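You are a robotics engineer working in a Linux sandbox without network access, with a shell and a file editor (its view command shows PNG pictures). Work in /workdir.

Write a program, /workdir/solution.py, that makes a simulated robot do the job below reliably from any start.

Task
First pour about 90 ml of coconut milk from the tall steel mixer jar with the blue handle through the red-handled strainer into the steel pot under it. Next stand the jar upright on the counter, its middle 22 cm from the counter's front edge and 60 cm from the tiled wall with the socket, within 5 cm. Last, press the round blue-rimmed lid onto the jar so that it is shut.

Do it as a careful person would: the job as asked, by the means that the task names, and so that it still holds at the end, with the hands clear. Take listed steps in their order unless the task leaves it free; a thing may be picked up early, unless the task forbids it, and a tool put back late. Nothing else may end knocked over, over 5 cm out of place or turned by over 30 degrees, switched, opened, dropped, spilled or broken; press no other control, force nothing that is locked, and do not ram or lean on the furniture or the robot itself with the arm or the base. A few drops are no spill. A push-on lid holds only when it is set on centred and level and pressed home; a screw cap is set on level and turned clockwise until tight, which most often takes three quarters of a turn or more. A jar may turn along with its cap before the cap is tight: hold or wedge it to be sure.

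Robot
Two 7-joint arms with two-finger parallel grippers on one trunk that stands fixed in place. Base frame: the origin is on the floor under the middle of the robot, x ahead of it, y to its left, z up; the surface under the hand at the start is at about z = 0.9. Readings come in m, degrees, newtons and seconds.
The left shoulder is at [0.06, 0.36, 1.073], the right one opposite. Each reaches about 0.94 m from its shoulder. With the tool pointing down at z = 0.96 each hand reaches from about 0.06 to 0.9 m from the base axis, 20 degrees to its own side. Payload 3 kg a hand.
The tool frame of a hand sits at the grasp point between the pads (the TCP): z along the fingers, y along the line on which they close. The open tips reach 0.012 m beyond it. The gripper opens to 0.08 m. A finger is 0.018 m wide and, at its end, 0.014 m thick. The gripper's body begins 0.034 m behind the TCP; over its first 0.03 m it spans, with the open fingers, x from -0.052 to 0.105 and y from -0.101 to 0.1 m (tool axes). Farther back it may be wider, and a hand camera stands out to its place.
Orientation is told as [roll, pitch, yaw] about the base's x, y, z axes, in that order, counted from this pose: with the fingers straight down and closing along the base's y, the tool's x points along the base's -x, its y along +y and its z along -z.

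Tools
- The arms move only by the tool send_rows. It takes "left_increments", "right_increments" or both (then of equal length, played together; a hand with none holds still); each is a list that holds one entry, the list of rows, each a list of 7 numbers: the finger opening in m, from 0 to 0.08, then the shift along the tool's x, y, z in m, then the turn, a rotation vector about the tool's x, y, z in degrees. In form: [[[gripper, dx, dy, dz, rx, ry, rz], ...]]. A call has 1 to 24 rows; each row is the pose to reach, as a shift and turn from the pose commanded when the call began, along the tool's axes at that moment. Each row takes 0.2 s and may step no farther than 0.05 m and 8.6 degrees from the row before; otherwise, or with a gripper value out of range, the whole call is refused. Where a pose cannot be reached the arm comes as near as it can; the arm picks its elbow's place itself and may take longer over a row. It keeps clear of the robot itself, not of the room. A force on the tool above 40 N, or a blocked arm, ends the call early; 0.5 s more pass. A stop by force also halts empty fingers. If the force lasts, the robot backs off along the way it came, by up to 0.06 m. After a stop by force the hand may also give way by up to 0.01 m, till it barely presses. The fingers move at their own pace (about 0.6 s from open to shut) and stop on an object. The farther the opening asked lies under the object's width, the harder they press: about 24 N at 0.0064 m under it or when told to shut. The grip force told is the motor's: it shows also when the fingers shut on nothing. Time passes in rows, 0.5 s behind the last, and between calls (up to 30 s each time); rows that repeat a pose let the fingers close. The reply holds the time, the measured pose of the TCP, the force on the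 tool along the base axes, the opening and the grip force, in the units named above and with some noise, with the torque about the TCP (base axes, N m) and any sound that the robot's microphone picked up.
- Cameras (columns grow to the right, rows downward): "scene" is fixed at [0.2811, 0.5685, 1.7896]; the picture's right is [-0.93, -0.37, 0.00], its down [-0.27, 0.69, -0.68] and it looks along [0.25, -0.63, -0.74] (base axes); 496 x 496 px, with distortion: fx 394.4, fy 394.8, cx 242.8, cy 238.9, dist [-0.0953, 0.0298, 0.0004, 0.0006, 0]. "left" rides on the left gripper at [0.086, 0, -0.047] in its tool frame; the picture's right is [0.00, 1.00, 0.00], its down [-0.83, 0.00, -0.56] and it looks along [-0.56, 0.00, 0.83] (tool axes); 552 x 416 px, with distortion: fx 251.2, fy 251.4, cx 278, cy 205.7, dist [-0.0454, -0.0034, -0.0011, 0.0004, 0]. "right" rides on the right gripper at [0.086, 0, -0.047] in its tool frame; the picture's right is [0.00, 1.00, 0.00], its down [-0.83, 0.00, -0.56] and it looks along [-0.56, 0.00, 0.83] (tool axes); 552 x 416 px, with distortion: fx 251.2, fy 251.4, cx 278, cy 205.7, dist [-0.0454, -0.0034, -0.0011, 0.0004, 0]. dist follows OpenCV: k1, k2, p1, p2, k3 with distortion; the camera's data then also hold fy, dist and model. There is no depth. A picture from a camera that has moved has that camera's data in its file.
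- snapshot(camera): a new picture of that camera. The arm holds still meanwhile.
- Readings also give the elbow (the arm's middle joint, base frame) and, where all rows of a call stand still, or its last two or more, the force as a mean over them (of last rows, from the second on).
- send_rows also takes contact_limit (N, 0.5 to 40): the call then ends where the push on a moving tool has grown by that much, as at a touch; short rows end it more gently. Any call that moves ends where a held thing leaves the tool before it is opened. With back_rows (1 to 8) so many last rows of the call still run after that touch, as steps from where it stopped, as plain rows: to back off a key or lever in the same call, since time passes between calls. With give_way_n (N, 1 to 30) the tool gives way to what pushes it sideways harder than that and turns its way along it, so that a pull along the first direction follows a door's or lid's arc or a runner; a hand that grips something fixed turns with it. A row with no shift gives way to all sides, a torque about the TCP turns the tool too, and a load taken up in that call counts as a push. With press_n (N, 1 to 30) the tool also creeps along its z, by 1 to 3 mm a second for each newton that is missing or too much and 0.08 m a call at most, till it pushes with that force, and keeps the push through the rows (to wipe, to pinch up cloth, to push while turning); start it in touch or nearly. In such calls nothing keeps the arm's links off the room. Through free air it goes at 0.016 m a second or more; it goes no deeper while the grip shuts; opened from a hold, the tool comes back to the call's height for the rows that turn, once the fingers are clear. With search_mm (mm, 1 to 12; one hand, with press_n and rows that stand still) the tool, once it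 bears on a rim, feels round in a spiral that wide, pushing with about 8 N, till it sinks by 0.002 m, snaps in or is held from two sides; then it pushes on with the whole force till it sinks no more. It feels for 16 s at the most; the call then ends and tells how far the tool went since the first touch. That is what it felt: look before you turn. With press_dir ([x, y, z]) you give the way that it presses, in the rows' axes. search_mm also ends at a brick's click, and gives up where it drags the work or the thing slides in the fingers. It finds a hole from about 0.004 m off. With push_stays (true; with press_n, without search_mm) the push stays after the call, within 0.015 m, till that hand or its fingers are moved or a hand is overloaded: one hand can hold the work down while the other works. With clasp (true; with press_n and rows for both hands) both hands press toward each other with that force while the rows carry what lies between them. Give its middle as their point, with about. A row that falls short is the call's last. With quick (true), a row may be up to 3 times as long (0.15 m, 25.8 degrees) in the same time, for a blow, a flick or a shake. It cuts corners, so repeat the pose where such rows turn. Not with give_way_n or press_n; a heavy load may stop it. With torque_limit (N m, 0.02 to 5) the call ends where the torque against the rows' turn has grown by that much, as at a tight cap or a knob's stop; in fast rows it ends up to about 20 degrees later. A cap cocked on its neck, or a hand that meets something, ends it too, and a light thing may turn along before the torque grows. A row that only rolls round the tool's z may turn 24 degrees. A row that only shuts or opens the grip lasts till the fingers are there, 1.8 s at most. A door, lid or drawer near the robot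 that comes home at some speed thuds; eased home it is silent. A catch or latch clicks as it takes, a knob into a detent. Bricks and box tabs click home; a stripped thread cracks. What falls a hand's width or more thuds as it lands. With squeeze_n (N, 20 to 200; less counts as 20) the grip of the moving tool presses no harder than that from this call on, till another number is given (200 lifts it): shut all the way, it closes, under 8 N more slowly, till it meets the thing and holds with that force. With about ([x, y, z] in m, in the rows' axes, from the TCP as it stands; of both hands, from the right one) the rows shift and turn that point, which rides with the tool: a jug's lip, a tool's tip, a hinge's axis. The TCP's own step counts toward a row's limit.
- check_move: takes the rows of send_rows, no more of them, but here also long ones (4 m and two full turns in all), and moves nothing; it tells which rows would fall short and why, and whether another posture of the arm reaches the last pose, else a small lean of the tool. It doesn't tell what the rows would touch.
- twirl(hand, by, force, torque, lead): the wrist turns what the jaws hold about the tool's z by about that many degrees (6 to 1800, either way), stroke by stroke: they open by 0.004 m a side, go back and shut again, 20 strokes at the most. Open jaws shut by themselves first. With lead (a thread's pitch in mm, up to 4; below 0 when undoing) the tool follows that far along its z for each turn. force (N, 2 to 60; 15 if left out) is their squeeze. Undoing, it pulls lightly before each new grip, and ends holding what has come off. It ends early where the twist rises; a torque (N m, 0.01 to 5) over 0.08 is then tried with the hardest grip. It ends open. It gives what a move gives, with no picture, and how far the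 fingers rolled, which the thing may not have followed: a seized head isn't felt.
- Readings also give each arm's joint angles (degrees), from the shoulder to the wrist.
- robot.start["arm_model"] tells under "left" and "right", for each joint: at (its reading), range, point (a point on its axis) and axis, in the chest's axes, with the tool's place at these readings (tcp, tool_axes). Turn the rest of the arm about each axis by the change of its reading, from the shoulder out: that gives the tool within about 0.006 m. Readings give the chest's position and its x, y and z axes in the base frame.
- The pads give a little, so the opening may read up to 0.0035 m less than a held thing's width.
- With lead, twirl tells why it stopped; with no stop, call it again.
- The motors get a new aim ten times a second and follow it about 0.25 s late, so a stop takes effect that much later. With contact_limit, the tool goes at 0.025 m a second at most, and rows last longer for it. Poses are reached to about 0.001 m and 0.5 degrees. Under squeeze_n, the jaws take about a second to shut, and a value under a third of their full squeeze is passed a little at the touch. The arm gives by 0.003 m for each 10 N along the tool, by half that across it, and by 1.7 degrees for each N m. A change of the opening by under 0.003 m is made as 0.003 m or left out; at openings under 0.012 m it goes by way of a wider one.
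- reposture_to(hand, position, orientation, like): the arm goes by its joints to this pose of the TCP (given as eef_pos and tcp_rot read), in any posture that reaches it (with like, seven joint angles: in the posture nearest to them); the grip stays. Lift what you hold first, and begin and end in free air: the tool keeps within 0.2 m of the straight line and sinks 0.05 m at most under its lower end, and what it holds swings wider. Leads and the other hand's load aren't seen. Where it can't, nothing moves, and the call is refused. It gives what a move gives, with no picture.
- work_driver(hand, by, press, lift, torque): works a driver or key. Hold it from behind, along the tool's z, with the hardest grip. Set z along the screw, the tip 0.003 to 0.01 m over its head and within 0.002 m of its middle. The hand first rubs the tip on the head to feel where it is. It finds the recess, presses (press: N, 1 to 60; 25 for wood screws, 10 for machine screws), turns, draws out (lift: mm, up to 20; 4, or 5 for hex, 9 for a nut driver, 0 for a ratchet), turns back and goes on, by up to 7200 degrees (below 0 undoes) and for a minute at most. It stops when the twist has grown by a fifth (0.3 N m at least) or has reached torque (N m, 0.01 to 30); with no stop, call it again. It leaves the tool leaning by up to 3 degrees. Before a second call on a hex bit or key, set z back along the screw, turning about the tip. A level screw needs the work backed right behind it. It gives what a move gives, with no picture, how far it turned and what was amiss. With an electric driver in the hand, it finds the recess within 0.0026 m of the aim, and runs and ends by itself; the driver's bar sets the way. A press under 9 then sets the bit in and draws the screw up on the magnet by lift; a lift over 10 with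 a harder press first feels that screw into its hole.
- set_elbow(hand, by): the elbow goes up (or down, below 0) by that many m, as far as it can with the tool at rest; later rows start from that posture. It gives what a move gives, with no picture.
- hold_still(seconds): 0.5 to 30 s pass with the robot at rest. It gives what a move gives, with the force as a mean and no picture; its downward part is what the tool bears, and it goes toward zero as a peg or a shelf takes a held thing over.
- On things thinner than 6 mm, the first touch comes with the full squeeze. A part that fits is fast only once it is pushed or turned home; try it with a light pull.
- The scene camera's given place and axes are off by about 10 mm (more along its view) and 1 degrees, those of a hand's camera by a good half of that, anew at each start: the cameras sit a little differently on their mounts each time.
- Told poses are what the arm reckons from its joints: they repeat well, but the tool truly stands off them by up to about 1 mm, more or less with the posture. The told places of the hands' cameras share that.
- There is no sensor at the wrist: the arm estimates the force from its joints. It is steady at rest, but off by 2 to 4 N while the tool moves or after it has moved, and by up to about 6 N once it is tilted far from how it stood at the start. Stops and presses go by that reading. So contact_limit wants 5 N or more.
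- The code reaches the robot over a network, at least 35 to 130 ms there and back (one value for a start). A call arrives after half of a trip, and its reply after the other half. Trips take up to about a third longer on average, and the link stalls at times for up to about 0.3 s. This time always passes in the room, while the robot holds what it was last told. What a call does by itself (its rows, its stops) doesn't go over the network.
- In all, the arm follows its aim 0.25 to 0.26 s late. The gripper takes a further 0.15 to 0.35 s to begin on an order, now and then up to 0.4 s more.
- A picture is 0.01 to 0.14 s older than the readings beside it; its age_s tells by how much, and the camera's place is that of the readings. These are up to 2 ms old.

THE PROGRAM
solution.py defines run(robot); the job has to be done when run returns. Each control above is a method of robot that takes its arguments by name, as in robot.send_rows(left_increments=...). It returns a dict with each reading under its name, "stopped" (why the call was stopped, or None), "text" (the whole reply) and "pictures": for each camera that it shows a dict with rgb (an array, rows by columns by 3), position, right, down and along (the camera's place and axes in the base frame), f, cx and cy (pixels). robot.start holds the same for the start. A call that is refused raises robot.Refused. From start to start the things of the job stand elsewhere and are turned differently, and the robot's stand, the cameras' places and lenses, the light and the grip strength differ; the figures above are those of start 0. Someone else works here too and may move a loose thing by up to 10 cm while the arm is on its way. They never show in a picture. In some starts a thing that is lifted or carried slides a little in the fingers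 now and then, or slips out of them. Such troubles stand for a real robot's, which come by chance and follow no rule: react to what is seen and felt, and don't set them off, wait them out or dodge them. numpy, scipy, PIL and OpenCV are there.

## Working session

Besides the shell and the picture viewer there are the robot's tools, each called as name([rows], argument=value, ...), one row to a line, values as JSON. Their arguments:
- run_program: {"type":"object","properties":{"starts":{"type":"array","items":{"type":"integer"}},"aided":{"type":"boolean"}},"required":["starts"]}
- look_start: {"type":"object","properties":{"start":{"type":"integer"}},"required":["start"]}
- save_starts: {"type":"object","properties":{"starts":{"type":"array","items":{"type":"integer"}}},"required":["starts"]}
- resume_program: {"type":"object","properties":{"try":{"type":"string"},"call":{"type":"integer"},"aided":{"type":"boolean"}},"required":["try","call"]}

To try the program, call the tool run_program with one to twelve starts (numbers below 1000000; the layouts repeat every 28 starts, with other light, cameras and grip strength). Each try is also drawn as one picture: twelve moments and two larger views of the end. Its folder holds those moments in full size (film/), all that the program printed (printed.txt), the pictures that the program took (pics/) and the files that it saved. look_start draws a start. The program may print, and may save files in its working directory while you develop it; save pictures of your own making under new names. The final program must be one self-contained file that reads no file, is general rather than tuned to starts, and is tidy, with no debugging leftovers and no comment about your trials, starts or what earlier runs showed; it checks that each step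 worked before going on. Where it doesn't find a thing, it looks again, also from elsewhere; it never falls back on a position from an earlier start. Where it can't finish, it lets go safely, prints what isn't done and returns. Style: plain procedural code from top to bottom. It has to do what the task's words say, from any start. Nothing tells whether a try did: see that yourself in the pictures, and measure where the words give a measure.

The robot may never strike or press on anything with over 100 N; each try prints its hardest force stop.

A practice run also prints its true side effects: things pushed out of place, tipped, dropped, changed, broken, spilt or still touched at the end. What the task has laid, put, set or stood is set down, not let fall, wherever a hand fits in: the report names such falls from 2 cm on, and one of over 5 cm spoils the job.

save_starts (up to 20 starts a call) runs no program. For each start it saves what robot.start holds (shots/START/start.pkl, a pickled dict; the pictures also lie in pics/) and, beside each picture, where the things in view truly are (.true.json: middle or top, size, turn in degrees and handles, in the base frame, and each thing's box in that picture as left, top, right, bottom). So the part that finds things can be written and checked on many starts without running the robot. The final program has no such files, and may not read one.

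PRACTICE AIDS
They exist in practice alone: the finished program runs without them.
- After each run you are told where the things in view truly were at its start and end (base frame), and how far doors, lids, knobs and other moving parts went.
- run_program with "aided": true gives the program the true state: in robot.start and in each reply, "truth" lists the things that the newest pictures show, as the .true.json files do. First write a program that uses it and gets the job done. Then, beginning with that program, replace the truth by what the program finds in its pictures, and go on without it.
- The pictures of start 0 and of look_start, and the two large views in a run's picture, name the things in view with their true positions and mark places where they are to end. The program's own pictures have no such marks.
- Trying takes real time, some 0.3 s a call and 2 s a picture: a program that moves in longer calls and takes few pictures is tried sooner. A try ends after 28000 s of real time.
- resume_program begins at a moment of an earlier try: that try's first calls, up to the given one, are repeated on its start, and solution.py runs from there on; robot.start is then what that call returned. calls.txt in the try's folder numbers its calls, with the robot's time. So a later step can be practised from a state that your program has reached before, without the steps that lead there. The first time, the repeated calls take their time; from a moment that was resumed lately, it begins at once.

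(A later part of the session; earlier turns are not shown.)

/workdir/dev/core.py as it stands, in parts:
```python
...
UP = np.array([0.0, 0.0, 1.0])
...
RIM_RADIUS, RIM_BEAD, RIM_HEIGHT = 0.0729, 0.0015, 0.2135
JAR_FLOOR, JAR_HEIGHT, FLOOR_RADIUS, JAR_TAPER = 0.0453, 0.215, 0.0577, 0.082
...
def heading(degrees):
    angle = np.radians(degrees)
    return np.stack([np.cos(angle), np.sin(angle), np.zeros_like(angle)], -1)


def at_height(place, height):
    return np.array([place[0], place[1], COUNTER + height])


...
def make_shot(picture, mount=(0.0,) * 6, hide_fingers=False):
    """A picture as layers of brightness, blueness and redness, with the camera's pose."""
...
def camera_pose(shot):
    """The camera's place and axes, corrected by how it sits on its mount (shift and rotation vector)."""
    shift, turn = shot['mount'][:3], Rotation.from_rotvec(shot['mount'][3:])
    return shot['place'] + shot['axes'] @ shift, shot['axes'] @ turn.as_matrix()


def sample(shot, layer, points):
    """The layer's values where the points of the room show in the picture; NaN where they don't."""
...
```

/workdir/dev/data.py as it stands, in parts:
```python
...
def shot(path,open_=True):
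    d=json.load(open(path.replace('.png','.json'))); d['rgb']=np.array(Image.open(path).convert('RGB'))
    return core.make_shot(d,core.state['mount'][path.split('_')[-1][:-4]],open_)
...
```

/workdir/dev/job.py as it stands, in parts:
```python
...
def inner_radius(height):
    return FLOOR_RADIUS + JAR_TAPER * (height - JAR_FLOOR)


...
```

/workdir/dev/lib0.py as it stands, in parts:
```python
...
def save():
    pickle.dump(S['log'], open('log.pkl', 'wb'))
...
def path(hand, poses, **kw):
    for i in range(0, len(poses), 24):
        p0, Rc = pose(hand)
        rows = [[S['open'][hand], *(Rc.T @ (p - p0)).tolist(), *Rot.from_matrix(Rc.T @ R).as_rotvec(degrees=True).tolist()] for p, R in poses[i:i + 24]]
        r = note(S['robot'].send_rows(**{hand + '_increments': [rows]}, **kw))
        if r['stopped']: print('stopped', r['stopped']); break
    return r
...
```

```bash
cd /workdir; cat dev/job2.py; cat dev/debug.py
```

```text
def shift_jar(robot, jar, goal, on_the_way=None):
    """Take the jar and stand it at the goal, after doing on_the_way(hold). Returns the jar as it is seen then.

    A jar that slides as it is lifted is set down again, and one that had to be taken with the fingers swapped
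    is only turned on the spot, both ready for the next grip."""
    place = jar['rim']
    try:
        hold = take_jar(robot, jar)
        if hold and hold['side'] < 0:
            lower_jar(robot, hold, place, HANDLE_TURNED)
        elif hold:
            if slide(hold) < SAFE_SLIDE:
                carry(robot, hold, FOOT, at_height(place, 0.12), hold['bearing'], 0)
            if slide(hold) >= SAFE_SLIDE:
                lower_jar(robot, hold, place, hold['bearing'])
            else:
                if on_the_way:
                    on_the_way(hold)
                place = goal
                put_jar(robot, hold, goal, HANDLE_AT_GOAL)
    except Slipped:
        pass
    clear_hand(robot)
    return locate_jar(robot, at_height(place, RIM_HEIGHT))


def stand_jar(robot, jar, goal):
    for _ in range(8):
        if gap(jar['rim'], goal) < 0.015:
            return jar
        jar = shift_jar(robot, jar, goal)
    raise Trouble('the jar would not stand at its place')


# ---------------------------------------------------------------- pouring

def volume_at_level(level):
    """The milk in the jar. Its outline shows a little above its level, and sinks towards the floor when shallow."""
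    low, high = FLOOR_RADIUS, inner_radius(level)
    volume = 1e6 * np.pi * (level - MILK_OUTLINE - JAR_FLOOR) * (low * low + low * high + high * high) / 3
    return max(volume, (volume + SHALLOW_ML) / 2)


def tilt_that_keeps(volume):
    """The tilt at which the milk's surface is level with the lip when that much is left in the jar."""
    tilts = np.arange(86.0, 40.0, -0.1)
    angles = np.radians(tilts)[:, None]
    heights, step = np.linspace(JAR_FLOOR, JAR_HEIGHT, 400, retstep=True)
    radii = inner_radius(heights)
    depths = np.clip(radii - radii[-1] + (JAR_HEIGHT - heights) / np.tan(angles), 0, 2 * radii)
    arcs = np.arccos(1 - depths / radii)
    kept = 1e6 * step * (radii ** 2 * (arcs - np.sin(arcs) * np.cos(arcs))).sum(1)
    return np.interp(volume, kept, tilts) + MILK_HEAD


def jar_tilt(hold):
    return np.degrees(np.arccos(-tool_axes(tool_pose('left')[1] + (0, 0, hold['lean']))[2, 2]))


def tilt_to(robot, hold, goal):
    """Creep up to that tilt about the lip, whatever the jar does in the fingers.

    There the jar is gently rocked a few times, so that no milk hangs back behind the lip."""
    rocked = 0
    for _ in range(30):
        rest(robot, 4.0 if rocked else 0.5)
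        check_hold(robot, hold)
        missing = goal - jar_tilt(hold)
        if missing > 0.25:
            by = min(missing * 0.7, 3.0)
            turns = np.linspace(0, by, int(np.ceil(by / 0.3)) + 1)[1:]
        elif rocked == 3:
            return True
        else:
            rocked += 1
            turns = np.cos(np.linspace(0, 2 * np.pi, 20)) - 1
        rows = [[ON_JAR, 0, 0, 0, -turn, 0, 0] for turn in turns.tolist()]
        if send(robot, 'left', rows, about=jar_point(hold, *LIP).tolist())['stopped']:
            return False
    return False


def strainer_moved(robot, pot):
    """Whether the scene camera now shows the strainer's red handle where it has not shown it before."""
    state['scenes'].append(make_shot(robot.snapshot(camera='scene')['pictures']['scene']))
    grid = pot + np.mgrid[-0.3:0.3:0.004, -0.3:0.3:0.004, 0:1].T[0]
    *before, now = (sample(shot, 'red', grid) > 0.4 for shot in state['scenes'])
    return np.sum(now & ~ndimage.binary_dilation(np.any(before, 0), iterations=3)) > 70


def pour(robot, hold, pot, full, keep):
    """Carry the jar to the pot, pour till keep is left, and bring it back out. False if that wasn't completed."""
    onset = tilt_that_keeps(full)
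    steep = min(onset - 7, 70)
    sag = JAR_HEIGHT * np.cos(np.radians(steep + 4))

    def stations(centre):
        bearing = bearing_of(centre - LEFT_SHOULDER)
        way = [(0.36, 0.325, 30), (0.2, 0.17 + sag, steep - 2),
               (0.018, 0.14 + sag, steep), (0.018, 0.11 + sag, onset - 4)]
        return [(at_height(centre - back * heading(bearing), height), bearing, tilt) for back, height, tilt in way]

    if carry(robot, hold, LIP, *stations(pot)[0]) or slide(hold) > SAFE_SLIDE:
        return False
    strainer_moved(robot, pot)
    rest(robot)
    rings = [ring for ring in ring_candidates(snap(robot, 'left'), 'light', POT_HEIGHT, [(POT_RADIUS, 1)], 0.35)
             if gap(ring, pot) < 0.13]
    if not rings:
        return False
    passed, poured = [], False
    for station in stations(rings[0]):
        if carry(robot, hold, LIP, *station) or slide(hold) > MOST_SLIDE:
            break
        passed.append(station)
    else:
        poured = not strainer_moved(robot, pot) and tilt_to(robot, hold, tilt_that_keeps(keep))
        carry(robot, hold, LIP, *passed.pop(), turn=2)
        rest(robot, 2.0)
    for station in reversed(passed):
        carry(robot, hold, LIP, *station)
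    return poured


def strain_milk(robot, jar, goal):
    """Pour the asked amount and set the jar down.

    The level before gives the tilt. If the level after shows too little gone, it pours again, a little steeper."""
    full = volume_at_level(jar['level'])
    pours = []
    for _ in range(12):
        pot = find(robot, spot_pot, 'pot with the strainer')
        keep = full - POUR_ML - TOP_UP_ML * sum(pours)
        jar = shift_jar(robot, jar, goal, lambda hold: pours.append(pour(robot, hold, pot, full, keep)))
        gone = full - volume_at_level(jar['level'])
        if any(pours) and gone > POUR_ML - 10 * sum(pours):
            return jar
        if sum(pours) == 3:
            raise Trouble('only %.0f ml have left the jar' % gone)
    raise Trouble('the jar could not be tilted over the strainer')


# ---------------------------------------------------------------- the lid

def fit_lid(shot, centre):
    """The centre and the lean (a rotation) of the lid's ring, from close by. None if it isn't there."""
    def levelled(values):
        back = Rotation.from_rotvec([*values[3:], 0]).inv().as_matrix()
        return dict(shot, place=back @ (shot['place'] - values[:3]), axes=back @ shot['axes'])

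    values = np.r_[centre, 0, 0]
    for width in (0.02, 0.012, 0.006, 0.003):
        rays = edge_rays(levelled(values), 'blue', np.zeros(3), LID_RADIUS, width)
        if len(rays) < 30:
            return None
        values = robust_fit(lambda guess: ring_misses(levelled(guess), rays, np.zeros(3), LID_RADIUS), values).x
    outwards = heading(np.arange(0.0, 360.0, 2.0))
    inside, outside = (sample(levelled(values), 'blue', (LID_RADIUS + by) * outwards) for by in (-0.002, 0.002))
    if np.sum(inside - outside > 0.15) < 60:
        return None
    return values[:3], Rotation.from_rotvec([*values[3:], 0])


def take_lid(robot, lid):
    """Grip the lid by its knob and lift it a little. False if it wasn't got."""
    for above in (max(CLEAR_HEIGHT + COUNTER - lid[2], 0.1), 0.075):
        move(robot, 'left', lid + above * UP, LID_ATTITUDE, step=0.03)
        rest(robot)
        seen = fit_lid(snap(robot, 'left'), lid)
        if seen is None or gap(seen[0], lid) > 0.02:
            return False
        lid = np.r_[seen[0][:2], lid[2]]
    knob = seen[0] + (KNOB_HEIGHT - LID_RING_HEIGHT) * UP
    if glide(robot, 'left', knob, LID_ATTITUDE, step=0.005, contact_limit=8):
        return False
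    if not 0.028 < set_fingers(robot, SHUT) < 0.04:
        return False
    glide(robot, 'left', knob + 0.03 * UP, LID_ATTITUDE, step=0.006)
    return True


def held_lid(robot):
    """The centre of the lid's ring in the tool's frame, and the attitude that brings the lid level.

    The fingers centre the knob better than a picture can, so the lid counts as centred unless it has clearly slid."""
    if rest(robot)['left_opening'] < 0.015:
        raise Slipped('the lid has left the fingers')
    position, attitude = tool_pose('left')
    axes = tool_axes(attitude)
    expected = position + axes @ (0, 0, KNOB_HEIGHT - LID_RING_HEIGHT)
    seen, lean = fit_lid(snap(robot, 'left'), expected) or (expected, Rotation.identity())
    centre = axes.T @ (seen - position)
    level = (lean.inv() * Rotation.from_euler('ZYX', attitude, degrees=True)).as_euler('ZYX', degrees=True)
    if np.hypot(*centre[:2]) < 0.003 and np.hypot(*level[1:]) < 2.8:
        return centre * UP, LID_ATTITUDE
    return centre, level


def bring_lid(robot, place, base, **options):
    """Bring the held lid level to place, its underside at that height. Tells at what height that ended up."""
    centre, attitude = held_lid(robot)
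    glide(robot, 'left', at_height(place, base + LID_RING_HEIGHT), attitude, centre, **options)
    position, attitude = tool_pose('left')
    return (position + tool_axes(attitude) @ centre)[2] - LID_RING_HEIGHT - COUNTER


def snapped():
    return 'snap' in str(state['reading'].get('heard'))


def lifted_load(robot, place):
    """The weight that hangs on the hand once the lid has been drawn up just clear of the jar's mouth."""
    for base in (0.013, 0.018):
        bring_lid(robot, place, LID_SEAT + base, step=0.005)
    return -rest(robot)['left_contact_force'][2]


def touch_down(robot, place):
    """Lower the held lid till it bears. True if that is at the height of its seat."""
    base = bring_lid(robot, place, LID_SEAT - 0.008, step=0.002, contact_limit=6)
    return bool(state['reading']['stopped']) and abs(base - LID_SEAT) < 0.006


def seat_lid(robot, rim):
    """Set the held lid into the jar's mouth and push it home, if need be again from slightly aside.

    It is home when it is heard to snap, or when the jar comes up with it at a light pull."""
    bring_lid(robot, rim, LID_SEAT + 0.05, step=0.03)
    loose = state.setdefault('loose lid', lifted_load(robot, rim))
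    for place in (rim, *(rim + 0.002 * heading(np.array([90.0, 0.0, 270.0, 180.0])))):
        bring_lid(robot, place, LID_SEAT + 0.018)
        if touch_down(robot, place):
            down = (tool_axes(tool_pose('left')[1]).T @ -UP).tolist()
            for force in (12, 22, 30):
                if not snapped():
                    send(robot, 'left', [[SHUT, 0, 0, 0, 0, 0, 0]] * 10, press_n=force, press_dir=down)
        if snapped():
            return True
        if lifted_load(robot, place) > loose + JAR_WEIGHT / 2:
            touch_down(robot, place)
            return True
    return False


def put_lid_on(robot, lid, rim, free):
    """Take the lid and press it onto the jar. A lid that stays loose is laid down at the free place."""
    try:
        if take_lid(robot, lid):
            bring_lid(robot, lid, LID_SEAT + 0.05, step=0.03)
            if seat_lid(robot, rim):
                return True
            bring_lid(robot, rim, LID_SEAT + 0.05, step=0.01)
            bring_lid(robot, free, LID_SEAT + 0.05, step=0.03)
            bring_lid(robot, free, -0.005, step=0.005, contact_limit=8)
    except Slipped:
        pass
    return False


def shut_jar(robot, jar, goal):
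    lid = free = find(robot, spot_lid, 'lid')
    for _ in range(6):
        shut = put_lid_on(robot, lid, jar['rim'], free)
        clear_hand(robot)
        lid = find(robot, spot_lid, 'lid', jar['rim'] if shut else lid)
        on_jar = lid[2] > COUNTER + LID_SEAT
        if shut and on_jar and gap(lid, goal) < 0.03:
            return
        if shut:
            raise Trouble('the shut jar is not seen at its place')
        if not on_jar:
            free, jar = lid, stand_jar(robot, locate_jar(robot, jar['rim']), goal)
    raise Trouble('the lid would not snap on')


# ---------------------------------------------------------------- the job

def let_go(robot):
    """Lower whatever is held till it stands on something, then open the fingers and take the hand away."""
    position, attitude = tool_pose('left')
    if state['reading']['left_opening'] > state['opening']['left'] + 0.005:
        glide(robot, 'left', position, attitude * (1, 0, 0), turn=3)
        glide(robot, 'left', at_height(position, 0.03), attitude * (1, 0, 0), step=0.005, contact_limit=9)
    clear_hand(robot)


def run(robot):
    state.update(reading=robot.start, opening={'left': OPEN, 'right': OPEN},
                 mount={'left': np.zeros(6), 'right': np.zeros(6)},
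                 scenes=[make_shot(robot.start['pictures']['scene'])])
    position, attitude = tool_pose('left')
    shot, back = make_shot(robot.start['pictures']['left']), tool_axes(attitude).T
    state['camera on tool'] = {'place': back @ (shot['place'] - position), 'axes': back @ shot['axes']}
    to_do = ['pouring the milk', 'standing the jar at its place', 'shutting the jar']
    try:
        wall = park_by_wall(robot)
        jar = locate_jar(robot)
        goal = find_goal(robot, wall) - 0.01 * heading(HANDLE_AT_GOAL)
        jar = strain_milk(robot, jar, goal)
        to_do.pop(0)
        jar = stand_jar(robot, jar, goal)
        to_do.pop(0)
        shut_jar(robot, jar, goal)
        glide(robot, 'left', HAND_CLEAR, np.zeros(3))
    except (Trouble, robot.Refused) as trouble:
        print('Not done: %s (%s).' % (', '.join(to_do), trouble))
        let_go(robot)


# ================================================================ development overlay
import pickle as _pickle
_LOG = open('log.txt', 'w')
def _note(*a):
    print(*a, file=_LOG, flush=True)
def _r(x, n=4):
    if isinstance(x, dict): return {k: _r(v, n) for k, v in x.items()}
    if isinstance(x, (list, tuple)): return [_r(v, n) for v in x]
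    if isinstance(x, Rotation): return _r(x.as_rotvec(degrees=True), 1)
    if isinstance(x, (np.ndarray, float, np.floating)): return np.round(x, n).tolist()
    return x
def _wrap(name, show=None):
    inner = globals()[name]
    def outer(*a, **k):
        try:
            out = inner(*a, **k)
        except Exception as e:
            _note('%.0f' % state['reading'].get('t', 0), name, 'RAISED', repr(e)); raise
        if show is not False:
            extra = show(out, *a, **k) if show else _r(out)
            if extra is not ...: _note('%.0f' % state['reading'].get('t', 0), name, extra)
        return out
    globals()[name] = outer
_wrap('send', lambda out, robot, hand, rows, **k: (out['stopped'], out.get('heard'), out[hand + '_eef_pos'], out['left_opening'], list(k)) if out['stopped'] or out.get('heard') or 'press_n' in k else ...)
_wrap('rest', lambda out, *a: out.get('heard') or ...)
_wrap('glide', lambda out, robot, hand, target, attitude, *a, **k: (out, _r(target), _r(attitude, 1), _r(tool_pose(hand), 3), state['reading'][hand + '_joint angles']) if out == 'the pose is out of reach' else ...)
_wrap('find', lambda out, robot, spot, name, hint=None: (name, _r(out)))
_wrap('measure_jar', lambda out, *a: (_r(out, 5), _r(1000 * state['mount']['left'], 1)))
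_wrap('read_stripe', lambda out, *a: out and (round(float(out[0]), 2), _r(1000 * out[1], 1), state['reading']['left_opening'], _r(tool_pose('left')[1], 1)))
_wrap('tilt_to', lambda out, robot, hold, goal: (out, 'goal %.2f got %.2f' % (goal, jar_tilt(hold)), _r(hold, 3), state['reading']['left_joint angles'], 'elbow', state['reading']['left_elbow']))
_wrap('fit_rim', lambda out, shot, centre: (_r(1000 * (out[0] - centre), 1), int(out[1])) if shot['place'][2] > 1.1 and shot['axes'][2, 2] > -0.9 else ...)
for _name in ('park_by_wall', 'find_goal', 'take_jar', 'pour', 'lower_jar', 'strainer_moved', 'fit_lid', 'take_lid', 'held_lid', 'bring_lid', 'seat_lid', 'lifted_load'):
    _wrap(_name)
```

```bash
cd /workdir; ls runs | tail -15; for r in 058_start30303 023_start107 020_start13 056_start20102; do echo == $r; ls runs/$r; grep -n -i "left the tool" runs/$r/calls.txt | head -3; done; sed -n 84,100p runs/058_start30303/calls.txt | cut -c1-220
```

```text
056_start21112
057_start120
057_start21112
058_start30100
058_start30129
058_start30158
058_start30187
058_start30216
058_start30245
058_start30274
058_start30303
058_start30332
058_start30361
058_start30390
058_start30419
== 058_start30303
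calls.txt
film
film.png
log.txt
pics
printed.txt
solution.py
== 023_start107
calls.txt
film
film.png
log.txt
pics
printed.txt
solution.py
== 020_start13
calls.txt
film
film.png
log.txt
pics
printed.txt
solution.py
== 056_start20102
calls.txt
film
film.png
log.txt
pics
printed.txt
solution.py
84 122.5 s snapshot
85 123.8 s send_rows
86 126.5 s send_rows
87 127.7 s hold_still
88 127.8 s snapshot
89 129.9 s send_rows
90 132.0 s send_rows
91 132.1 s snapshot
92 133.3 s send_rows
93 135.4 s send_rows
94 136.3 s send_rows
95 141.6 s send_rows
96 142.8 s hold_still
97 143.0 s snapshot
98 145.3 s send_rows
99 146.5 s hold_still
100 146.6 s snapshot
```

```bash
cd /workdir; cat runs/058_start30303/log.txt | cut -c1-260; for r in 023_start107 020_start13 056_start20102; do echo == $r; cat runs/$r/log.txt | cut -c1-260 | head -30; sed -n 40,58p runs/$r/calls.txt | tr '\n' ';'; done
```

```text
9 park_by_wall [[0.376, -0.6972, 0.9], [-0.0063, -1.0, 0.0]]
16 find ('jar', [0.404, 0.022, 1.1135])
33 measure_jar ({'rim': [0.41112, 0.01814, 1.1135], 'bearing': 200.90659, 'level': 0.05851}, [1.9, -0.0, 13.9, 2.2, -5.2, 2.5])
43 find_goal [0.428, -0.0976, 0.9]
51 find ('pot with the strainer', [0.812, 0.16, 1.0])
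57 fit_rim ([0.2, -0.3, 0.1], 70)
63 read_stripe (0.6, [16.4, -1.5], 0.08, [-69.1, -0.1, 0.2])
67 read_stripe (5.02, [18.9, 2.0], 0.057, [-69.1, 0.0, -0.3])
67 take_jar {'side': -1, 'bearing': -159.0934, 'upright': 0.4033, 'lean': 4.6206, 'stripe': [0.0189, 0.002]}
71 read_stripe (4.79, [19.0, 2.0], 0.057, [-20.5, -0.8, 4.4])
74 send ("stopped in row 11 (left hand): the force on the tool changed by as much as was asked; the commanded pose now lies on the row's line, as far along as the tool got", None, [0.3801, -0.0691, 1.0886], 0.057, ['contact_limit'])
74 read_stripe (4.79, [19.0, 2.0], 0.057, [-19.4, 0.3, 4.9])
74 lower_jar None
81 find ('jar', [0.408, 0.02, 1.1135])
98 measure_jar ({'rim': [0.40993, 0.01913, 1.1135], 'bearing': 250.32344, 'level': 0.05827}, [1.9, 0.1, 14.0, 2.1, -6.7, 2.7])
112 find ('pot with the strainer', [0.812, 0.158, 1.0])
122 fit_rim ([0.5, 1.0, -1.0], 61)
128 read_stripe (-0.01, [14.1, -3.0], 0.08, [-199.7, 0.1, -0.2])
132 read_stripe (0.82, [17.8, -2.0], 0.0572, [-199.6, 0.1, 0.0])
132 take_jar {'side': 1, 'bearing': -109.6766, 'upright': -0.2074, 'lean': 1.026, 'stripe': [0.0178, -0.002]}
133 send ('stopped in row 4 (left hand): the held thing left the tool; the commanded pose is now the measured one', None, [0.3777, -0.069, 1.1845], 0.047, [])
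162 find RAISED Trouble('the jar is nowhere to be seen')
== 023_start107
8 park_by_wall [[0.3802, -0.6389, 0.9], [0.0002, -1.0, 0.0]]
14 find ('jar', [0.384, 0.03, 1.1135])
29 measure_jar ({'rim': [0.38415, 0.03125, 1.1135], 'bearing': 286.34414, 'level': 0.05914}, [-0.2, -3.4, -5.8, -7.7, 5.5, -4.6])
38 find_goal [0.4308, -0.0389, 0.9]
45 find ('pot with the strainer', [0.812, 0.212, 1.0])
54 fit_rim ([-1.3, 1.0, -3.3], 87)
58 read_stripe (-0.12, [14.4, -2.5], 0.08, [-163.7, 0.1, 0.0])
62 read_stripe (1.1, [18.1, -1.0], 0.057, [-163.6, 0.0, 0.5])
62 take_jar {'side': 1, 'bearing': -73.6559, 'upright': -0.1212, 'lean': 1.2178, 'stripe': [0.0181, -0.001]}
64 send ('stopped in row 4 (left hand): the held thing left the tool; the commanded pose is now the measured one', None, [0.4104, -0.0589, 1.1752], 0.047, [])
90 find RAISED Trouble('the jar is nowhere to be seen')
40 52.5 s send_rows;41 53.5 s hold_still;42 53.6 s snapshot;43 54.8 s send_rows;44 57.3 s send_rows;45 58.3 s hold_still;46 58.4 s snapshot;47 60.4 s send_rows;48 62.3 s send_rows;49 62.3 s snapshot;50 63.6 s send_rows;51 65.6 s send_rows;52 66.5 s send_rows;53 70.8 s send_rows;54 71.9 s hold_still;55 71.9 s snapshot;56 74.0 s send_rows;57 75.0 s hold_still;58 75.0 s snapshot;== 020_start13
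8 park_by_wall [[0.3768, -0.6887, 0.9], [-0.0084, -1.0, 0.0]]
15 find ('jar', [0.42, 0.004, 1.1135])
32 measure_jar ({'rim': [0.4175, 0.00178, 1.1135], 'bearing': 251.16347, 'level': 0.05792}, [-3.1, -0.5, 1.3, 7.1, 2.5, 4.6])
41 find_goal [0.4325, -0.0891, 0.9]
50 find ('pot with the strainer', [0.812, 0.16, 1.0])
61 fit_rim ([0.1, 1.0, -0.5], 98)
66 read_stripe (-0.39, [15.6, -3.0], 0.0801, [-198.7, 0.1, 0.2])
70 read_stripe (0.13, [19.0, -1.5], 0.0574, [-198.9, -0.1, 0.3])
70 take_jar {'side': 1, 'bearing': -108.8365, 'upright': -0.1935, 'lean': 0.321, 'stripe': [0.019, -0.0015]}
71 read_stripe (0.5, [18.9, -1.5], 0.0574, [-198.8, -0.2, -0.4])
78 read_stripe (0.47, [18.7, -1.5], 0.0574, [-104.8, 0.1, 29.0])
80 read_stripe (0.45, [18.7, -1.5], 0.0574, [-104.8, -0.1, 29.4])
83 read_stripe (0.39, [18.8, -1.5], 0.057, [-104.8, 0.0, 66.3])
85 read_stripe (0.38, [18.7, -1.5], 0.057, [-105.0, 0.0, 70.6])
87 read_stripe (0.4, [18.7, -1.5], 0.057, [-104.5, -0.2, 72.4])
88 read_stripe (0.4, [18.7, -1.5], 0.057, [-104.5, -0.2, 72.4])
92 read_stripe (0.44, [18.7, -1.5], 0.0574, [-104.4, 0.0, 75.5])
95 read_stripe (0.47, [18.7, -1.5], 0.0574, [-104.3, -0.1, 76.8])
97 read_stripe (0.46, [18.7, -1.5], 0.0574, [-104.3, -0.1, 76.8])
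99 read_stripe (0.48, [18.7, -1.5], 0.0574, [-104.3, 0.0, 76.9])
101 read_stripe (0.46, [18.7, -1.5], 0.0574, [-104.3, -0.1, 77.4])
106 read_stripe (0.45, [18.7, -1.5], 0.0574, [-104.3, -0.2, 77.4])
110 read_stripe (0.45, [18.7, -1.5], 0.0574, [-104.3, -0.1, 77.4])
115 read_stripe (0.44, [18.7, -1.5], 0.0574, [-104.3, -0.1, 77.4])
115 tilt_to (True, 'goal 77.85 got 78.04', {'side': 1, 'bearing': -108.837, 'upright': -0.193, 'lean': 0.637, 'stripe': [0.019, -0.001]}, [23.3, 31.0, -16.2, 88.4, -22.1, -17.8, -61.7])
116 read_stripe (0.38, [18.8, -1.5], 0.057, [-105.0, 0.3, 72.7])
120 read_stripe (0.37, [18.8, -1.5], 0.0574, [-104.8, -0.2, 69.6])
123 read_stripe (-0.18, [18.8, 1.5], 0.057, [-104.4, 0.0, 67.4])
126 read_stripe (-0.14, [18.7, 1.5], 0.057, [-105.1, 0.0, 30.5])
126 pour True
40 56.4 s send_rows;41 59.6 s send_rows;42 60.6 s hold_still;43 60.7 s snapshot;44 62.1 s send_rows;45 64.6 s send_rows;46 65.7 s hold_still;47 65.8 s snapshot;48 67.8 s send_rows;49 69.8 s send_rows;50 69.8 s snapshot;51 71.2 s send_rows;52 71.3 s snapshot;53 74.5 s send_rows;54 77.5 s send_rows;55 77.6 s snapshot;56 78.7 s hold_still;57 78.7 s snapshot;58 79.7 s send_rows;== 056_start20102
8 park_by_wall [[0.3797, -0.7015, 0.9], [0.0035, -1.0, 0.0]]
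14 find ('jar', [0.39, -0.022, 1.1135])
29 measure_jar ({'rim': [0.39334, -0.02125, 1.1135], 'bearing': 354.36866, 'level': 0.06005}, [2.3, -2.9, 5.6, -1.4, -4.5, 11.3])
38 find_goal [0.4291, -0.1014, 0.9]
46 find ('pot with the strainer', [0.81, 0.162, 1.0])
52 fit_rim ([-0.9, -1.2, -2.2], 62)
57 read_stripe (-0.15, [16.1, -2.5], 0.0799, [-95.7, -0.1, 0.2])
61 read_stripe (2.23, [18.2, -1.5], 0.0571, [-95.6, -0.4, 0.4])
TRUE {"t": 61.2, "est": 2.6064101339412296, "lean": 2.175554614149008, "rot": [0.4, -0.4, -95.6], "pos": [0.4889, -0.0299, 1.1128], "q": [-5.5, 5.4, 49.4, 108.0, -4.3, 68.0, -50.3], "jar": {"name": "mixer jar", "centre": [0.425, -0.025, 1.032], "size": [0.194,
61 take_jar {'side': 1, 'bearing': -5.6313, 'upright': 0.0506, 'lean': 2.1756, 'stripe': [0.0182, -0.0015]}
63 send ('stopped in row 5 (left hand): the held thing left the tool; the commanded pose is now the measured one', None, [0.4855, -0.0303, 1.2055], 0.0469, [])
88 find RAISED Trouble('the jar is nowhere to be seen')
40 51.1 s send_rows;41 52.2 s hold_still;42 52.2 s snapshot;43 53.4 s send_rows;44 56.0 s send_rows;45 57.0 s hold_still;46 57.1 s snapshot;47 59.3 s send_rows;48 61.2 s send_rows;49 61.3 s snapshot;50 62.7 s send_rows;51 64.7 s send_rows;52 65.5 s send_rows;53 67.6 s send_rows;54 68.7 s hold_still;55 68.7 s snapshot;56 70.8 s send_rows;57 71.8 s hold_still;58 71.8 s snapshot;
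```

```bash
cd /workdir; sed -n 31,60p runs/020_start13/log.txt | cut -c1-240; sed -n 58,120p runs/020_start13/calls.txt | tr '\n' ';'; ls runs/020_start13/pics | tail -12; ls runs/020_start13/film
```

```text
133 read_stripe (2.84, [18.4, 2.0], 0.0567, [-49.9, 0.5, -0.3])
136 read_stripe (2.82, [18.4, 2.0], 0.0567, [-49.6, -0.5, -2.7])
139 send ("stopped in row 11 (left hand): the force on the tool changed by as much as was asked; the commanded pose now lies on the row's line, as far along as the tool got", None, [0.4963, -0.0364, 1.0887], 0.0567, ['contact_limit'])
139 read_stripe (2.82, [18.4, 2.0], 0.0567, [-50.0, 0.1, -3.2])
139 put_jar None
145 find ('jar', [0.424, -0.096, 1.1135])
161 measure_jar ({'rim': [0.42517, -0.09644, 1.1135], 'bearing': 39.68064, 'level': 0.05619}, [-3.1, 0.2, 1.3, 10.8, 2.8, 4.8])
174 find ('pot with the strainer', [0.812, 0.16, 1.0])
180 fit_rim ([-2.5, -2.4, -1.8], 64)
185 read_stripe (0.22, [15.8, -3.0], 0.0798, [-50.2, 0.0, -0.2])
189 read_stripe (0.17, [18.9, -2.0], 0.0574, [-50.3, 0.0, -0.1])
189 take_jar {'side': 1, 'bearing': 39.6806, 'upright': 0.0234, 'lean': 0.1436, 'stripe': [0.0189, -0.002]}
190 read_stripe (0.3, [18.8, -2.0], 0.0574, [-50.4, 0.0, -0.1])
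196 read_stripe (0.17, [18.6, -2.0], 0.0574, [-104.5, -0.4, 29.6])
198 read_stripe (0.17, [18.6, -2.0], 0.0574, [-104.4, 0.1, 29.7])
202 read_stripe (0.07, [18.7, -2.0], 0.0574, [-104.7, -0.1, 67.7])
205 read_stripe (0.13, [18.7, -2.0], 0.0574, [-105.2, -0.1, 70.0])
206 read_stripe (0.13, [18.7, -2.0], 0.0574, [-104.7, 0.3, 73.2])
207 read_stripe (0.13, [18.7, -2.0], 0.0574, [-104.7, 0.3, 73.2])
211 read_stripe (0.24, [18.6, -2.0], 0.0574, [-104.7, 0.3, 76.0])
215 read_stripe (0.27, [18.6, -2.0], 0.0574, [-104.7, 0.3, 77.9])
217 read_stripe (0.25, [18.6, -2.0], 0.0574, [-104.7, 0.3, 77.9])
219 read_stripe (0.26, [18.6, -2.0], 0.0574, [-104.7, 0.0, 78.4])
224 read_stripe (0.25, [18.6, -2.0], 0.0574, [-104.7, 0.0, 78.5])
228 read_stripe (0.25, [18.6, -2.0], 0.0574, [-104.7, 0.0, 78.5])
233 read_stripe (0.24, [18.6, -2.0], 0.0574, [-104.7, 0.0, 78.5])
233 tilt_to (True, 'goal 78.65 got 78.72', {'side': 1, 'bearing': 39.681, 'upright': 0.023, 'lean': 0.217, 'stripe': [0.019, -0.002]}, [13.7, 30.2, 2.0, 90.4, 2.8, -19.2, -93.5])
234 read_stripe (0.13, [18.7, -2.0], 0.0574, [-104.8, 0.2, 73.2])
238 read_stripe (0.12, [18.7, -2.0], 0.0574, [-104.8, -0.2, 70.0])
241 read_stripe (-0.32, [18.6, 2.5], 0.057, [-104.7, 0.3, 67.2])
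58 79.7 s send_rows;59 79.7 s snapshot;60 82.9 s send_rows;61 83.0 s snapshot;62 85.4 s send_rows;63 85.5 s snapshot;64 87.2 s send_rows;65 87.3 s snapshot;66 88.4 s hold_still;67 88.5 s snapshot;68 91.1 s send_rows;69 92.2 s hold_still;70 92.2 s snapshot;71 94.1 s send_rows;72 95.1 s hold_still;73 95.2 s snapshot;74 96.0 s send_rows;75 97.1 s hold_still;76 97.2 s snapshot;77 98.0 s send_rows;78 99.1 s hold_still;79 99.2 s snapshot;80 100.0 s send_rows;81 101.0 s hold_still;82 101.1 s snapshot;83 105.7 s hold_still;84 105.8 s snapshot;85 110.4 s hold_still;86 110.5 s snapshot;87 115.1 s hold_still;88 115.1 s snapshot;89 116.5 s send_rows;90 116.6 s snapshot;91 119.2 s hold_still;92 120.3 s send_rows;93 120.3 s snapshot;94 122.9 s send_rows;95 123.0 s snapshot;96 126.3 s send_rows;97 126.4 s snapshot;98 129.8 s send_rows;99 132.7 s send_rows;100 132.8 s snapshot;101 135.8 s send_rows;102 135.8 s snapshot;103 138.7 s send_rows;104 138.7 s snapshot;105 140.7 s send_rows;106 142.5 s send_rows;107 144.1 s send_rows;108 145.2 s hold_still;109 145.2 s snapshot;110 149.4 s send_rows;111 150.6 s send_rows;112 151.7 s hold_still;113 151.8 s snapshot;114 153.0 s send_rows;115 154.1 s hold_still;116 154.1 s snapshot;117 157.2 s send_rows;118 158.3 s hold_still;119 158.3 s snapshot;120 159.6 s send_rows;270_left.json
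270_left.png
274_left.json
274_left.png
277_left.json
277_left.png
280_left.json
280_left.png
283_left.json
283_left.png
286_left.json
286_left.png
00_0s.png
01_19s.png
02_41s.png
03_62s.png
04_80s.png
05_106s.png
06_130s.png
07_169s.png
08_202s.png
09_241s.png
10_303s.png
11_338s.png
```

View /workdir/runs/058_start30303/film.png

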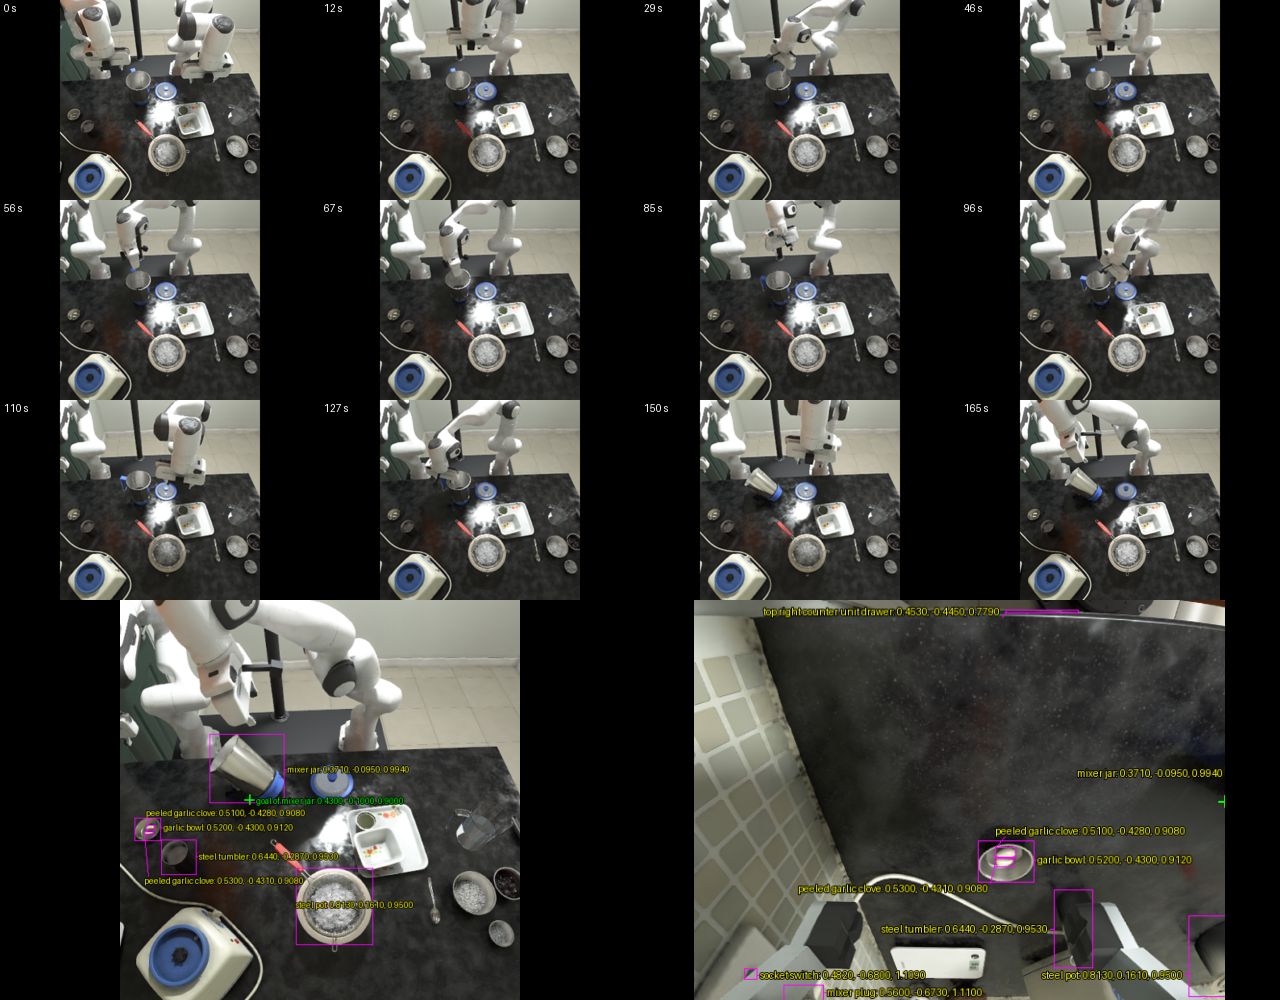

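```bash
cd /workdir; cat > dev/prop_test.py <<'EOF'
import sys, json, glob, time
import numpy as np, cv2
from PIL import Image
sys.path.insert(0, '/workdir')
exec(open('/workdir/dev/core.py').read()); exec(open('/workdir/dev/job.py').read())
def load(png):
    d = json.load(open(png[:-4] + '.json')); d = d.get('camera', d)
    d['rgb'] = np.array(Image.open(png).convert('RGB'))
    return d
PROP_TILT, BASE_RADIUS = 53.0, 0.062
def tipped(points, bearing, tilt):
    """Points of the jar (towards the handle, sideways, up), counted from the edge of its base that it tips over."""
    return Rotation.from_euler('ZY', (bearing, tilt), degrees=True).apply(points - (BASE_RADIUS, 0, 0))
def outline():
    h = np.linspace(0.06, 0.2, 12)
    flanks = [np.concatenate([np.stack([0 * h, s * (inner_radius(h) + 0.003 + by), h], -1) for s in (-1, 1)]) for by in (-0.006, 0.006)]
    back = BASE_RADIUS * heading(np.linspace(120, 240, 12))
    collar = [np.r_[back + (0.006) * UP * s, back + (JAR_FLOOR - 0.006 * s) * UP] for s in (1, -1)]
    return flanks, collar
def spot(shot, near):
    grid = at_height(near, 0) + np.mgrid[-0.16:0.16:0.004, -0.16:0.16:0.004, 0:1].reshape(3, -1).T
    flanks, collar = outline()
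    best = []
    for bearing in np.arange(0, 360, 3.0):
        parts = []
        for layer, pair, cap in (('light', flanks, 0.5), ('blue', collar, 0.4)):
            inside, outside = (sample(shot, layer, grid[:, None] + tipped(p, bearing, PROP_TILT)) for p in pair)
            parts.append(np.clip(np.nan_to_num(inside - outside) / cap, -1, 1).mean(1))
        score = parts[0] + parts[1]
        i = score.argmax()
        best.append((score[i], bearing, grid[i], parts[0][i], parts[1][i]))
    return max(best, key=lambda b: b[0])
def proj(shot, pts):
    place, axes = camera_pose(shot); lens = shot['lens']
    K = np.array([[lens['f'], 0, lens['cx']], [0, lens['fy'], lens['cy']], [0, 0, 1]])
    return cv2.projectPoints(((pts - place) @ axes).reshape(-1, 1, 3), np.zeros(3), np.zeros(3), K, np.array(lens['dist'], float))[0][:, 0]
if __name__ == '__main__':
    cases = [('058_start30303', (0.378, -0.069)), ('023_start107', (0.41, -0.059)), ('056_start20102', (0.485, -0.03)), ('020_start13', (0.5, -0.035))]
    tiles = []
    for run, near in cases:
        files = sorted(glob.glob(f'/workdir/runs/{run}/pics/*_left.png'))[-6:]
        for f in files[:2]:
            pic = load(f); shot = make_shot(pic, hide_fingers=True)
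            t = time.time(); s = spot(shot, near)
            print(run, f[-12:], np.round(s[0], 2), s[1], np.round(s[2], 3), np.round(s[3:], 2), '%.1fs' % (time.time() - t))
            im = cv2.resize(pic['rgb'], None, fx=2, fy=2, interpolation=cv2.INTER_CUBIC)
            rim = RIM_RADIUS * heading(np.arange(0, 360, 10.0)) + RIM_HEIGHT * UP
            fl, co = outline()
            for pts, col in ((fl[0], (255, 0, 0)), (fl[1], (255, 255, 0)), (co[0], (255, 0, 0)), (co[1], (255, 255, 0)), (rim, (0, 255, 0))):
                for u in proj(shot, s[2] + tipped(pts, s[1], PROP_TILT)):
                    cv2.circle(im, tuple(int(v) for v in 2 * u + 0.5), 1, col, -1)
            c = proj(shot, s[2] + tipped(np.array([[0, 0, 0.11]]), s[1], PROP_TILT))[0] * 2
            im = cv2.getRectSubPix(im, (400, 400), tuple(float(v) for v in c))
            tiles.append(im)
    Image.fromarray(np.vstack([np.hstack(tiles[0::2]), np.hstack(tiles[1::2])])).save('/workdir/pics/prop_fit.png')
EOF
python dev/prop_test.py
```

```text
058_start30303 119_left.png 1.55 252.0 [ 0.386 -0.037  0.9  ] [0.88 0.68] 8.5s
058_start30303 122_left.png 1.71 255.0 [ 0.386 -0.037  0.9  ] [1.   0.71] 9.4s
023_start107 066_left.png 1.51 288.0 [ 0.402 -0.035  0.9  ] [0.93 0.58] 9.4s
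023_start107 069_left.png 1.64 285.0 [ 0.406 -0.031  0.9  ] [0.98 0.65] 7.5s
056_start20102 065_left.png 1.56 354.0 [ 0.453 -0.03   0.9  ] [0.91 0.65] 9.1s
056_start20102 069_left.png 1.82 342.0 [ 0.457 -0.022  0.9  ] [0.98 0.85] 9.4s
020_start13 270_left.png 1.42 27.0 [0.536 0.013 0.9  ] [0.66 0.77] 8.1s
020_start13 274_left.png 1.72 21.0 [0.54  0.017 0.9  ] [0.98 0.73] 8.7s
```

View /workdir/pics/prop_fit.png

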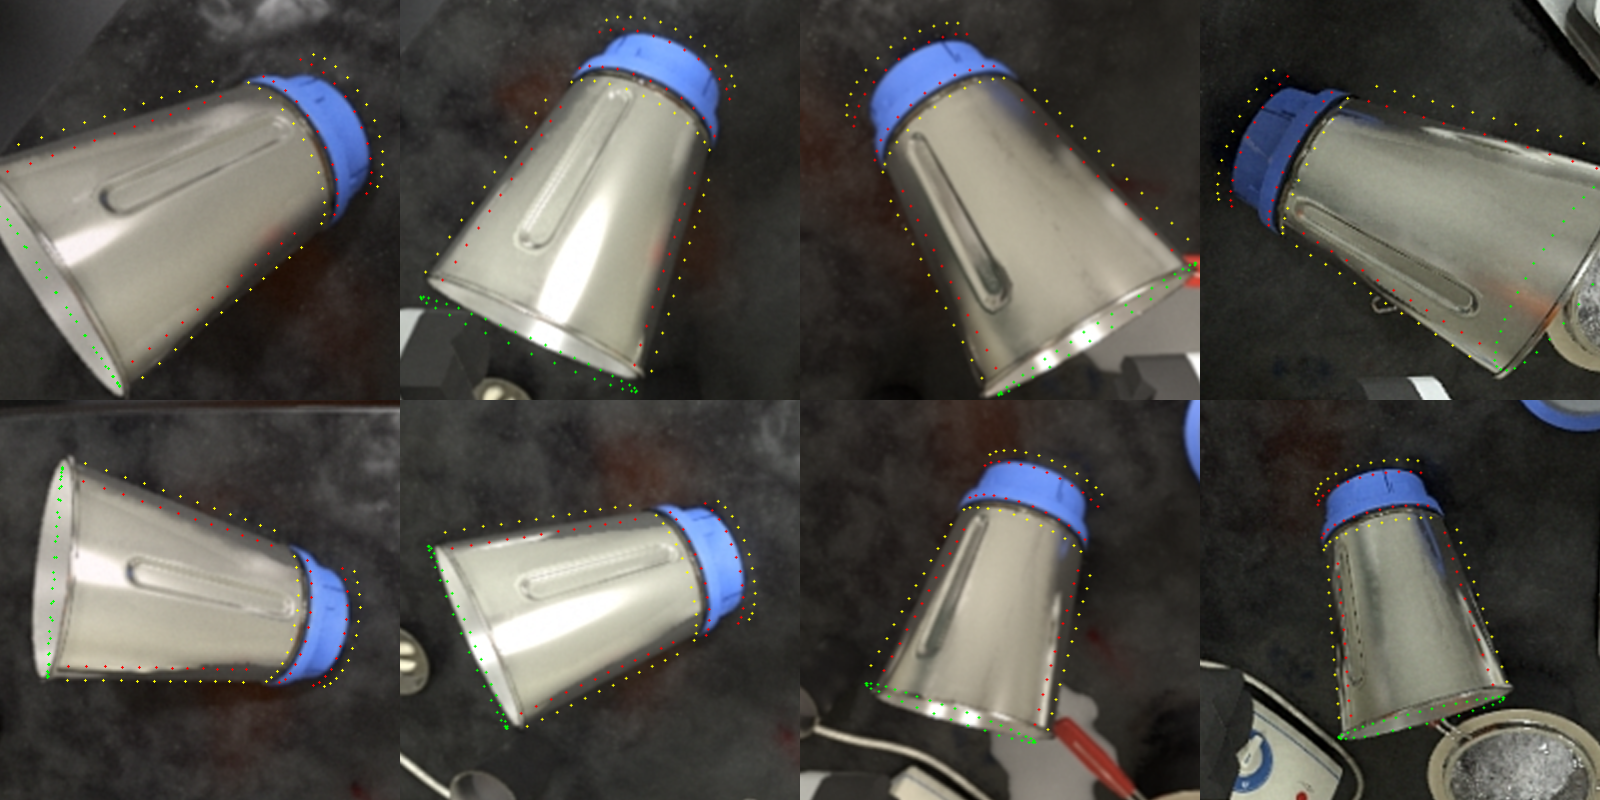

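```bash
cd /workdir; cat > dev/prop_fit2.py <<'EOF'
exec(open('/workdir/dev/prop_test.py').read().split("if __name__")[0])
cases = [('058_start30303', (0.386, -0.037, 253), [1.9, 0.1, 14.0, 2.1, -6.7, 2.7]), ('023_start107', (0.404, -0.033, 286), [-0.2, -3.4, -5.8, -7.7, 5.5, -4.6]),
         ('056_start20102', (0.455, -0.026, 348), [2.3, -2.9, 5.6, -1.4, -4.5, 11.3]), ('020_start13', (0.538, 0.015, 24), [-3.1, 0.2, 1.3, 10.8, 2.8, 4.8])]
tiles = []
for run, (x, y, b), mount in cases:
    files = sorted(glob.glob(f'/workdir/runs/{run}/pics/*_left.png'))[-6:]
    pics = [load(f) for f in files]
    shots = [make_shot(p, np.array(mount) / 1000, True) for p in pics]
    def frame(v):
        return Rotation.from_euler('ZY', v[3:5] * 100, degrees=True)
    def lev(shot, v):
        back = frame(v).inv().as_matrix()
        return dict(shot, place=back @ (shot['place'] - v[:3]), axes=back @ shot['axes'])
    # score: flanks + rim edge, optimise pose incl. tilt with Nelder-Mead over all shots
    from scipy.optimize import minimize
    h = np.linspace(0.06, 0.205, 30)
    def flank_pts(shot, v, by):
        s = lev(shot, v); cam = camera_pose(s)[0]
        a0 = np.arctan2(cam[1], cam[0]); d = np.hypot(*cam[:2])
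        r_at_cam = inner_radius(cam[2] + RIM_HEIGHT) + 0.001
        da = np.arccos(np.clip(r_at_cam / d, -1, 1))
        r = inner_radius(h) + 0.001 + by
        return s, np.concatenate([np.stack([r * np.cos(a), r * np.sin(a), h - RIM_HEIGHT], -1) for a in (a0 - da, a0 + da)]), a0
    def score(v, w):
        tot = 0
        for shot in shots:
            s, pin, a0 = flank_pts(shot, v, -w); _, pout, _ = flank_pts(shot, v, w)
            tot += np.clip(np.nan_to_num(sample(s, 'light', pin) - sample(s, 'light', pout)), -1, 1).mean()
            if camera_pose(s)[0][2] > 0.02:
                far = heading(np.degrees(a0) + np.linspace(100, 260, 40))
                tot += np.clip(np.nan_to_num(sample(s, 'light', far * (RIM_RADIUS + RIM_BEAD) - w * UP) - sample(s, 'light', far * (RIM_RADIUS + RIM_BEAD) + w * UP) ), -1, 1).mean() * 0
                ray = far * RIM_RADIUS - camera_pose(s)[0]; n = np.cross(ray, np.cross(UP, far)); n /= np.linalg.norm(n, axis=1)[:, None]; n *= np.sign(n[:, 2:])
                tot += np.clip(np.nan_to_num(sample(s, 'light', far * RIM_RADIUS + (RIM_BEAD - w) * n) - sample(s, 'light', far * RIM_RADIUS + (RIM_BEAD + w) * n)), -1, 1).mean()
        return -tot
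    t = 46
    c = np.array([x, y, 0.9]) + Rotation.from_euler('ZY', (b, t), degrees=True).apply([-0.053, 0, RIM_HEIGHT])
    v = np.r_[c, b / 100, t / 100]
    for w in (0.012, 0.008, 0.005, 0.003, 0.002):
        v = minimize(score, v, args=(w,), method='Nelder-Mead', options={'initial_simplex': v + np.vstack([np.zeros(5), np.diag([w, w, w, 3 * w, 3 * w])])}).x
    t = np.radians(v[4] * 100)
    rb = (v[2] - 0.9 - RIM_HEIGHT * np.cos(t)) / np.sin(t)
    print(run, np.round(v[:3], 4), 'bearing %.1f tilt %.1f' % tuple(v[3:] * 100), 'foot radius %.4f' % rb, 'box centre', np.round(v[:3] + frame(v).apply([0.025, 0, 0.1075 - RIM_HEIGHT]), 3),
          'top', np.round(v[:3] + frame(v).apply([-RIM_RADIUS, 0, 0]), 3))
    for k in (0, 1, 2):
        im = cv2.resize(pics[k]['rgb'], None, fx=2, fy=2, interpolation=cv2.INTER_CUBIC)
        ring = heading(np.arange(0, 360, 8.0))
        s = lev(shots[k], v)
        for pts, col in ((RIM_RADIUS * ring, (0, 255, 0)), (0.053 * ring - RIM_HEIGHT * UP, (255, 0, 0)), (0.06 * ring + (0.04 - RIM_HEIGHT) * UP, (255, 255, 0)), (flank_pts(shots[k], v, 0)[1], (255, 0, 255))):
            for u in proj(s, pts):
                cv2.circle(im, tuple(int(q) for q in 2 * u + 0.5), 1, col, -1)
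        cc = proj(s, np.array([[0, 0, -0.08]]))[0] * 2
        tiles.append(cv2.getRectSubPix(im, (400, 400), tuple(float(q) for q in cc)))
Image.fromarray(np.vstack([np.hstack(tiles[k::3]) for k in range(3)])).save('/workdir/pics/prop_fit2.png')
EOF
python dev/prop_fit2.py
```

```text
058_start30303 [ 0.3506 -0.1513  1.0853] bearing 250.5 tilt 45.3 foot radius 0.0495 box centre [ 0.37  -0.097  0.993] top [ 0.368 -0.103  1.137]
023_start107 [ 0.4367 -0.1451  1.085 ] bearing 286.5 tilt 43.1 foot radius 0.0427 box centre [ 0.421 -0.093  0.991] top [ 0.422 -0.094  1.135]
056_start20102 [ 0.5746 -0.0477  1.084 ] bearing 350.4 tilt 46.3 foot radius 0.0506 box centre [ 0.516 -0.038  0.993] top [ 0.525 -0.039  1.137]
020_start13 [0.6421 0.0671 1.0863] bearing 28.8 tilt 44.1 foot radius 0.0473 box centre [0.593 0.04  0.993] top [0.596 0.042 1.137]
```

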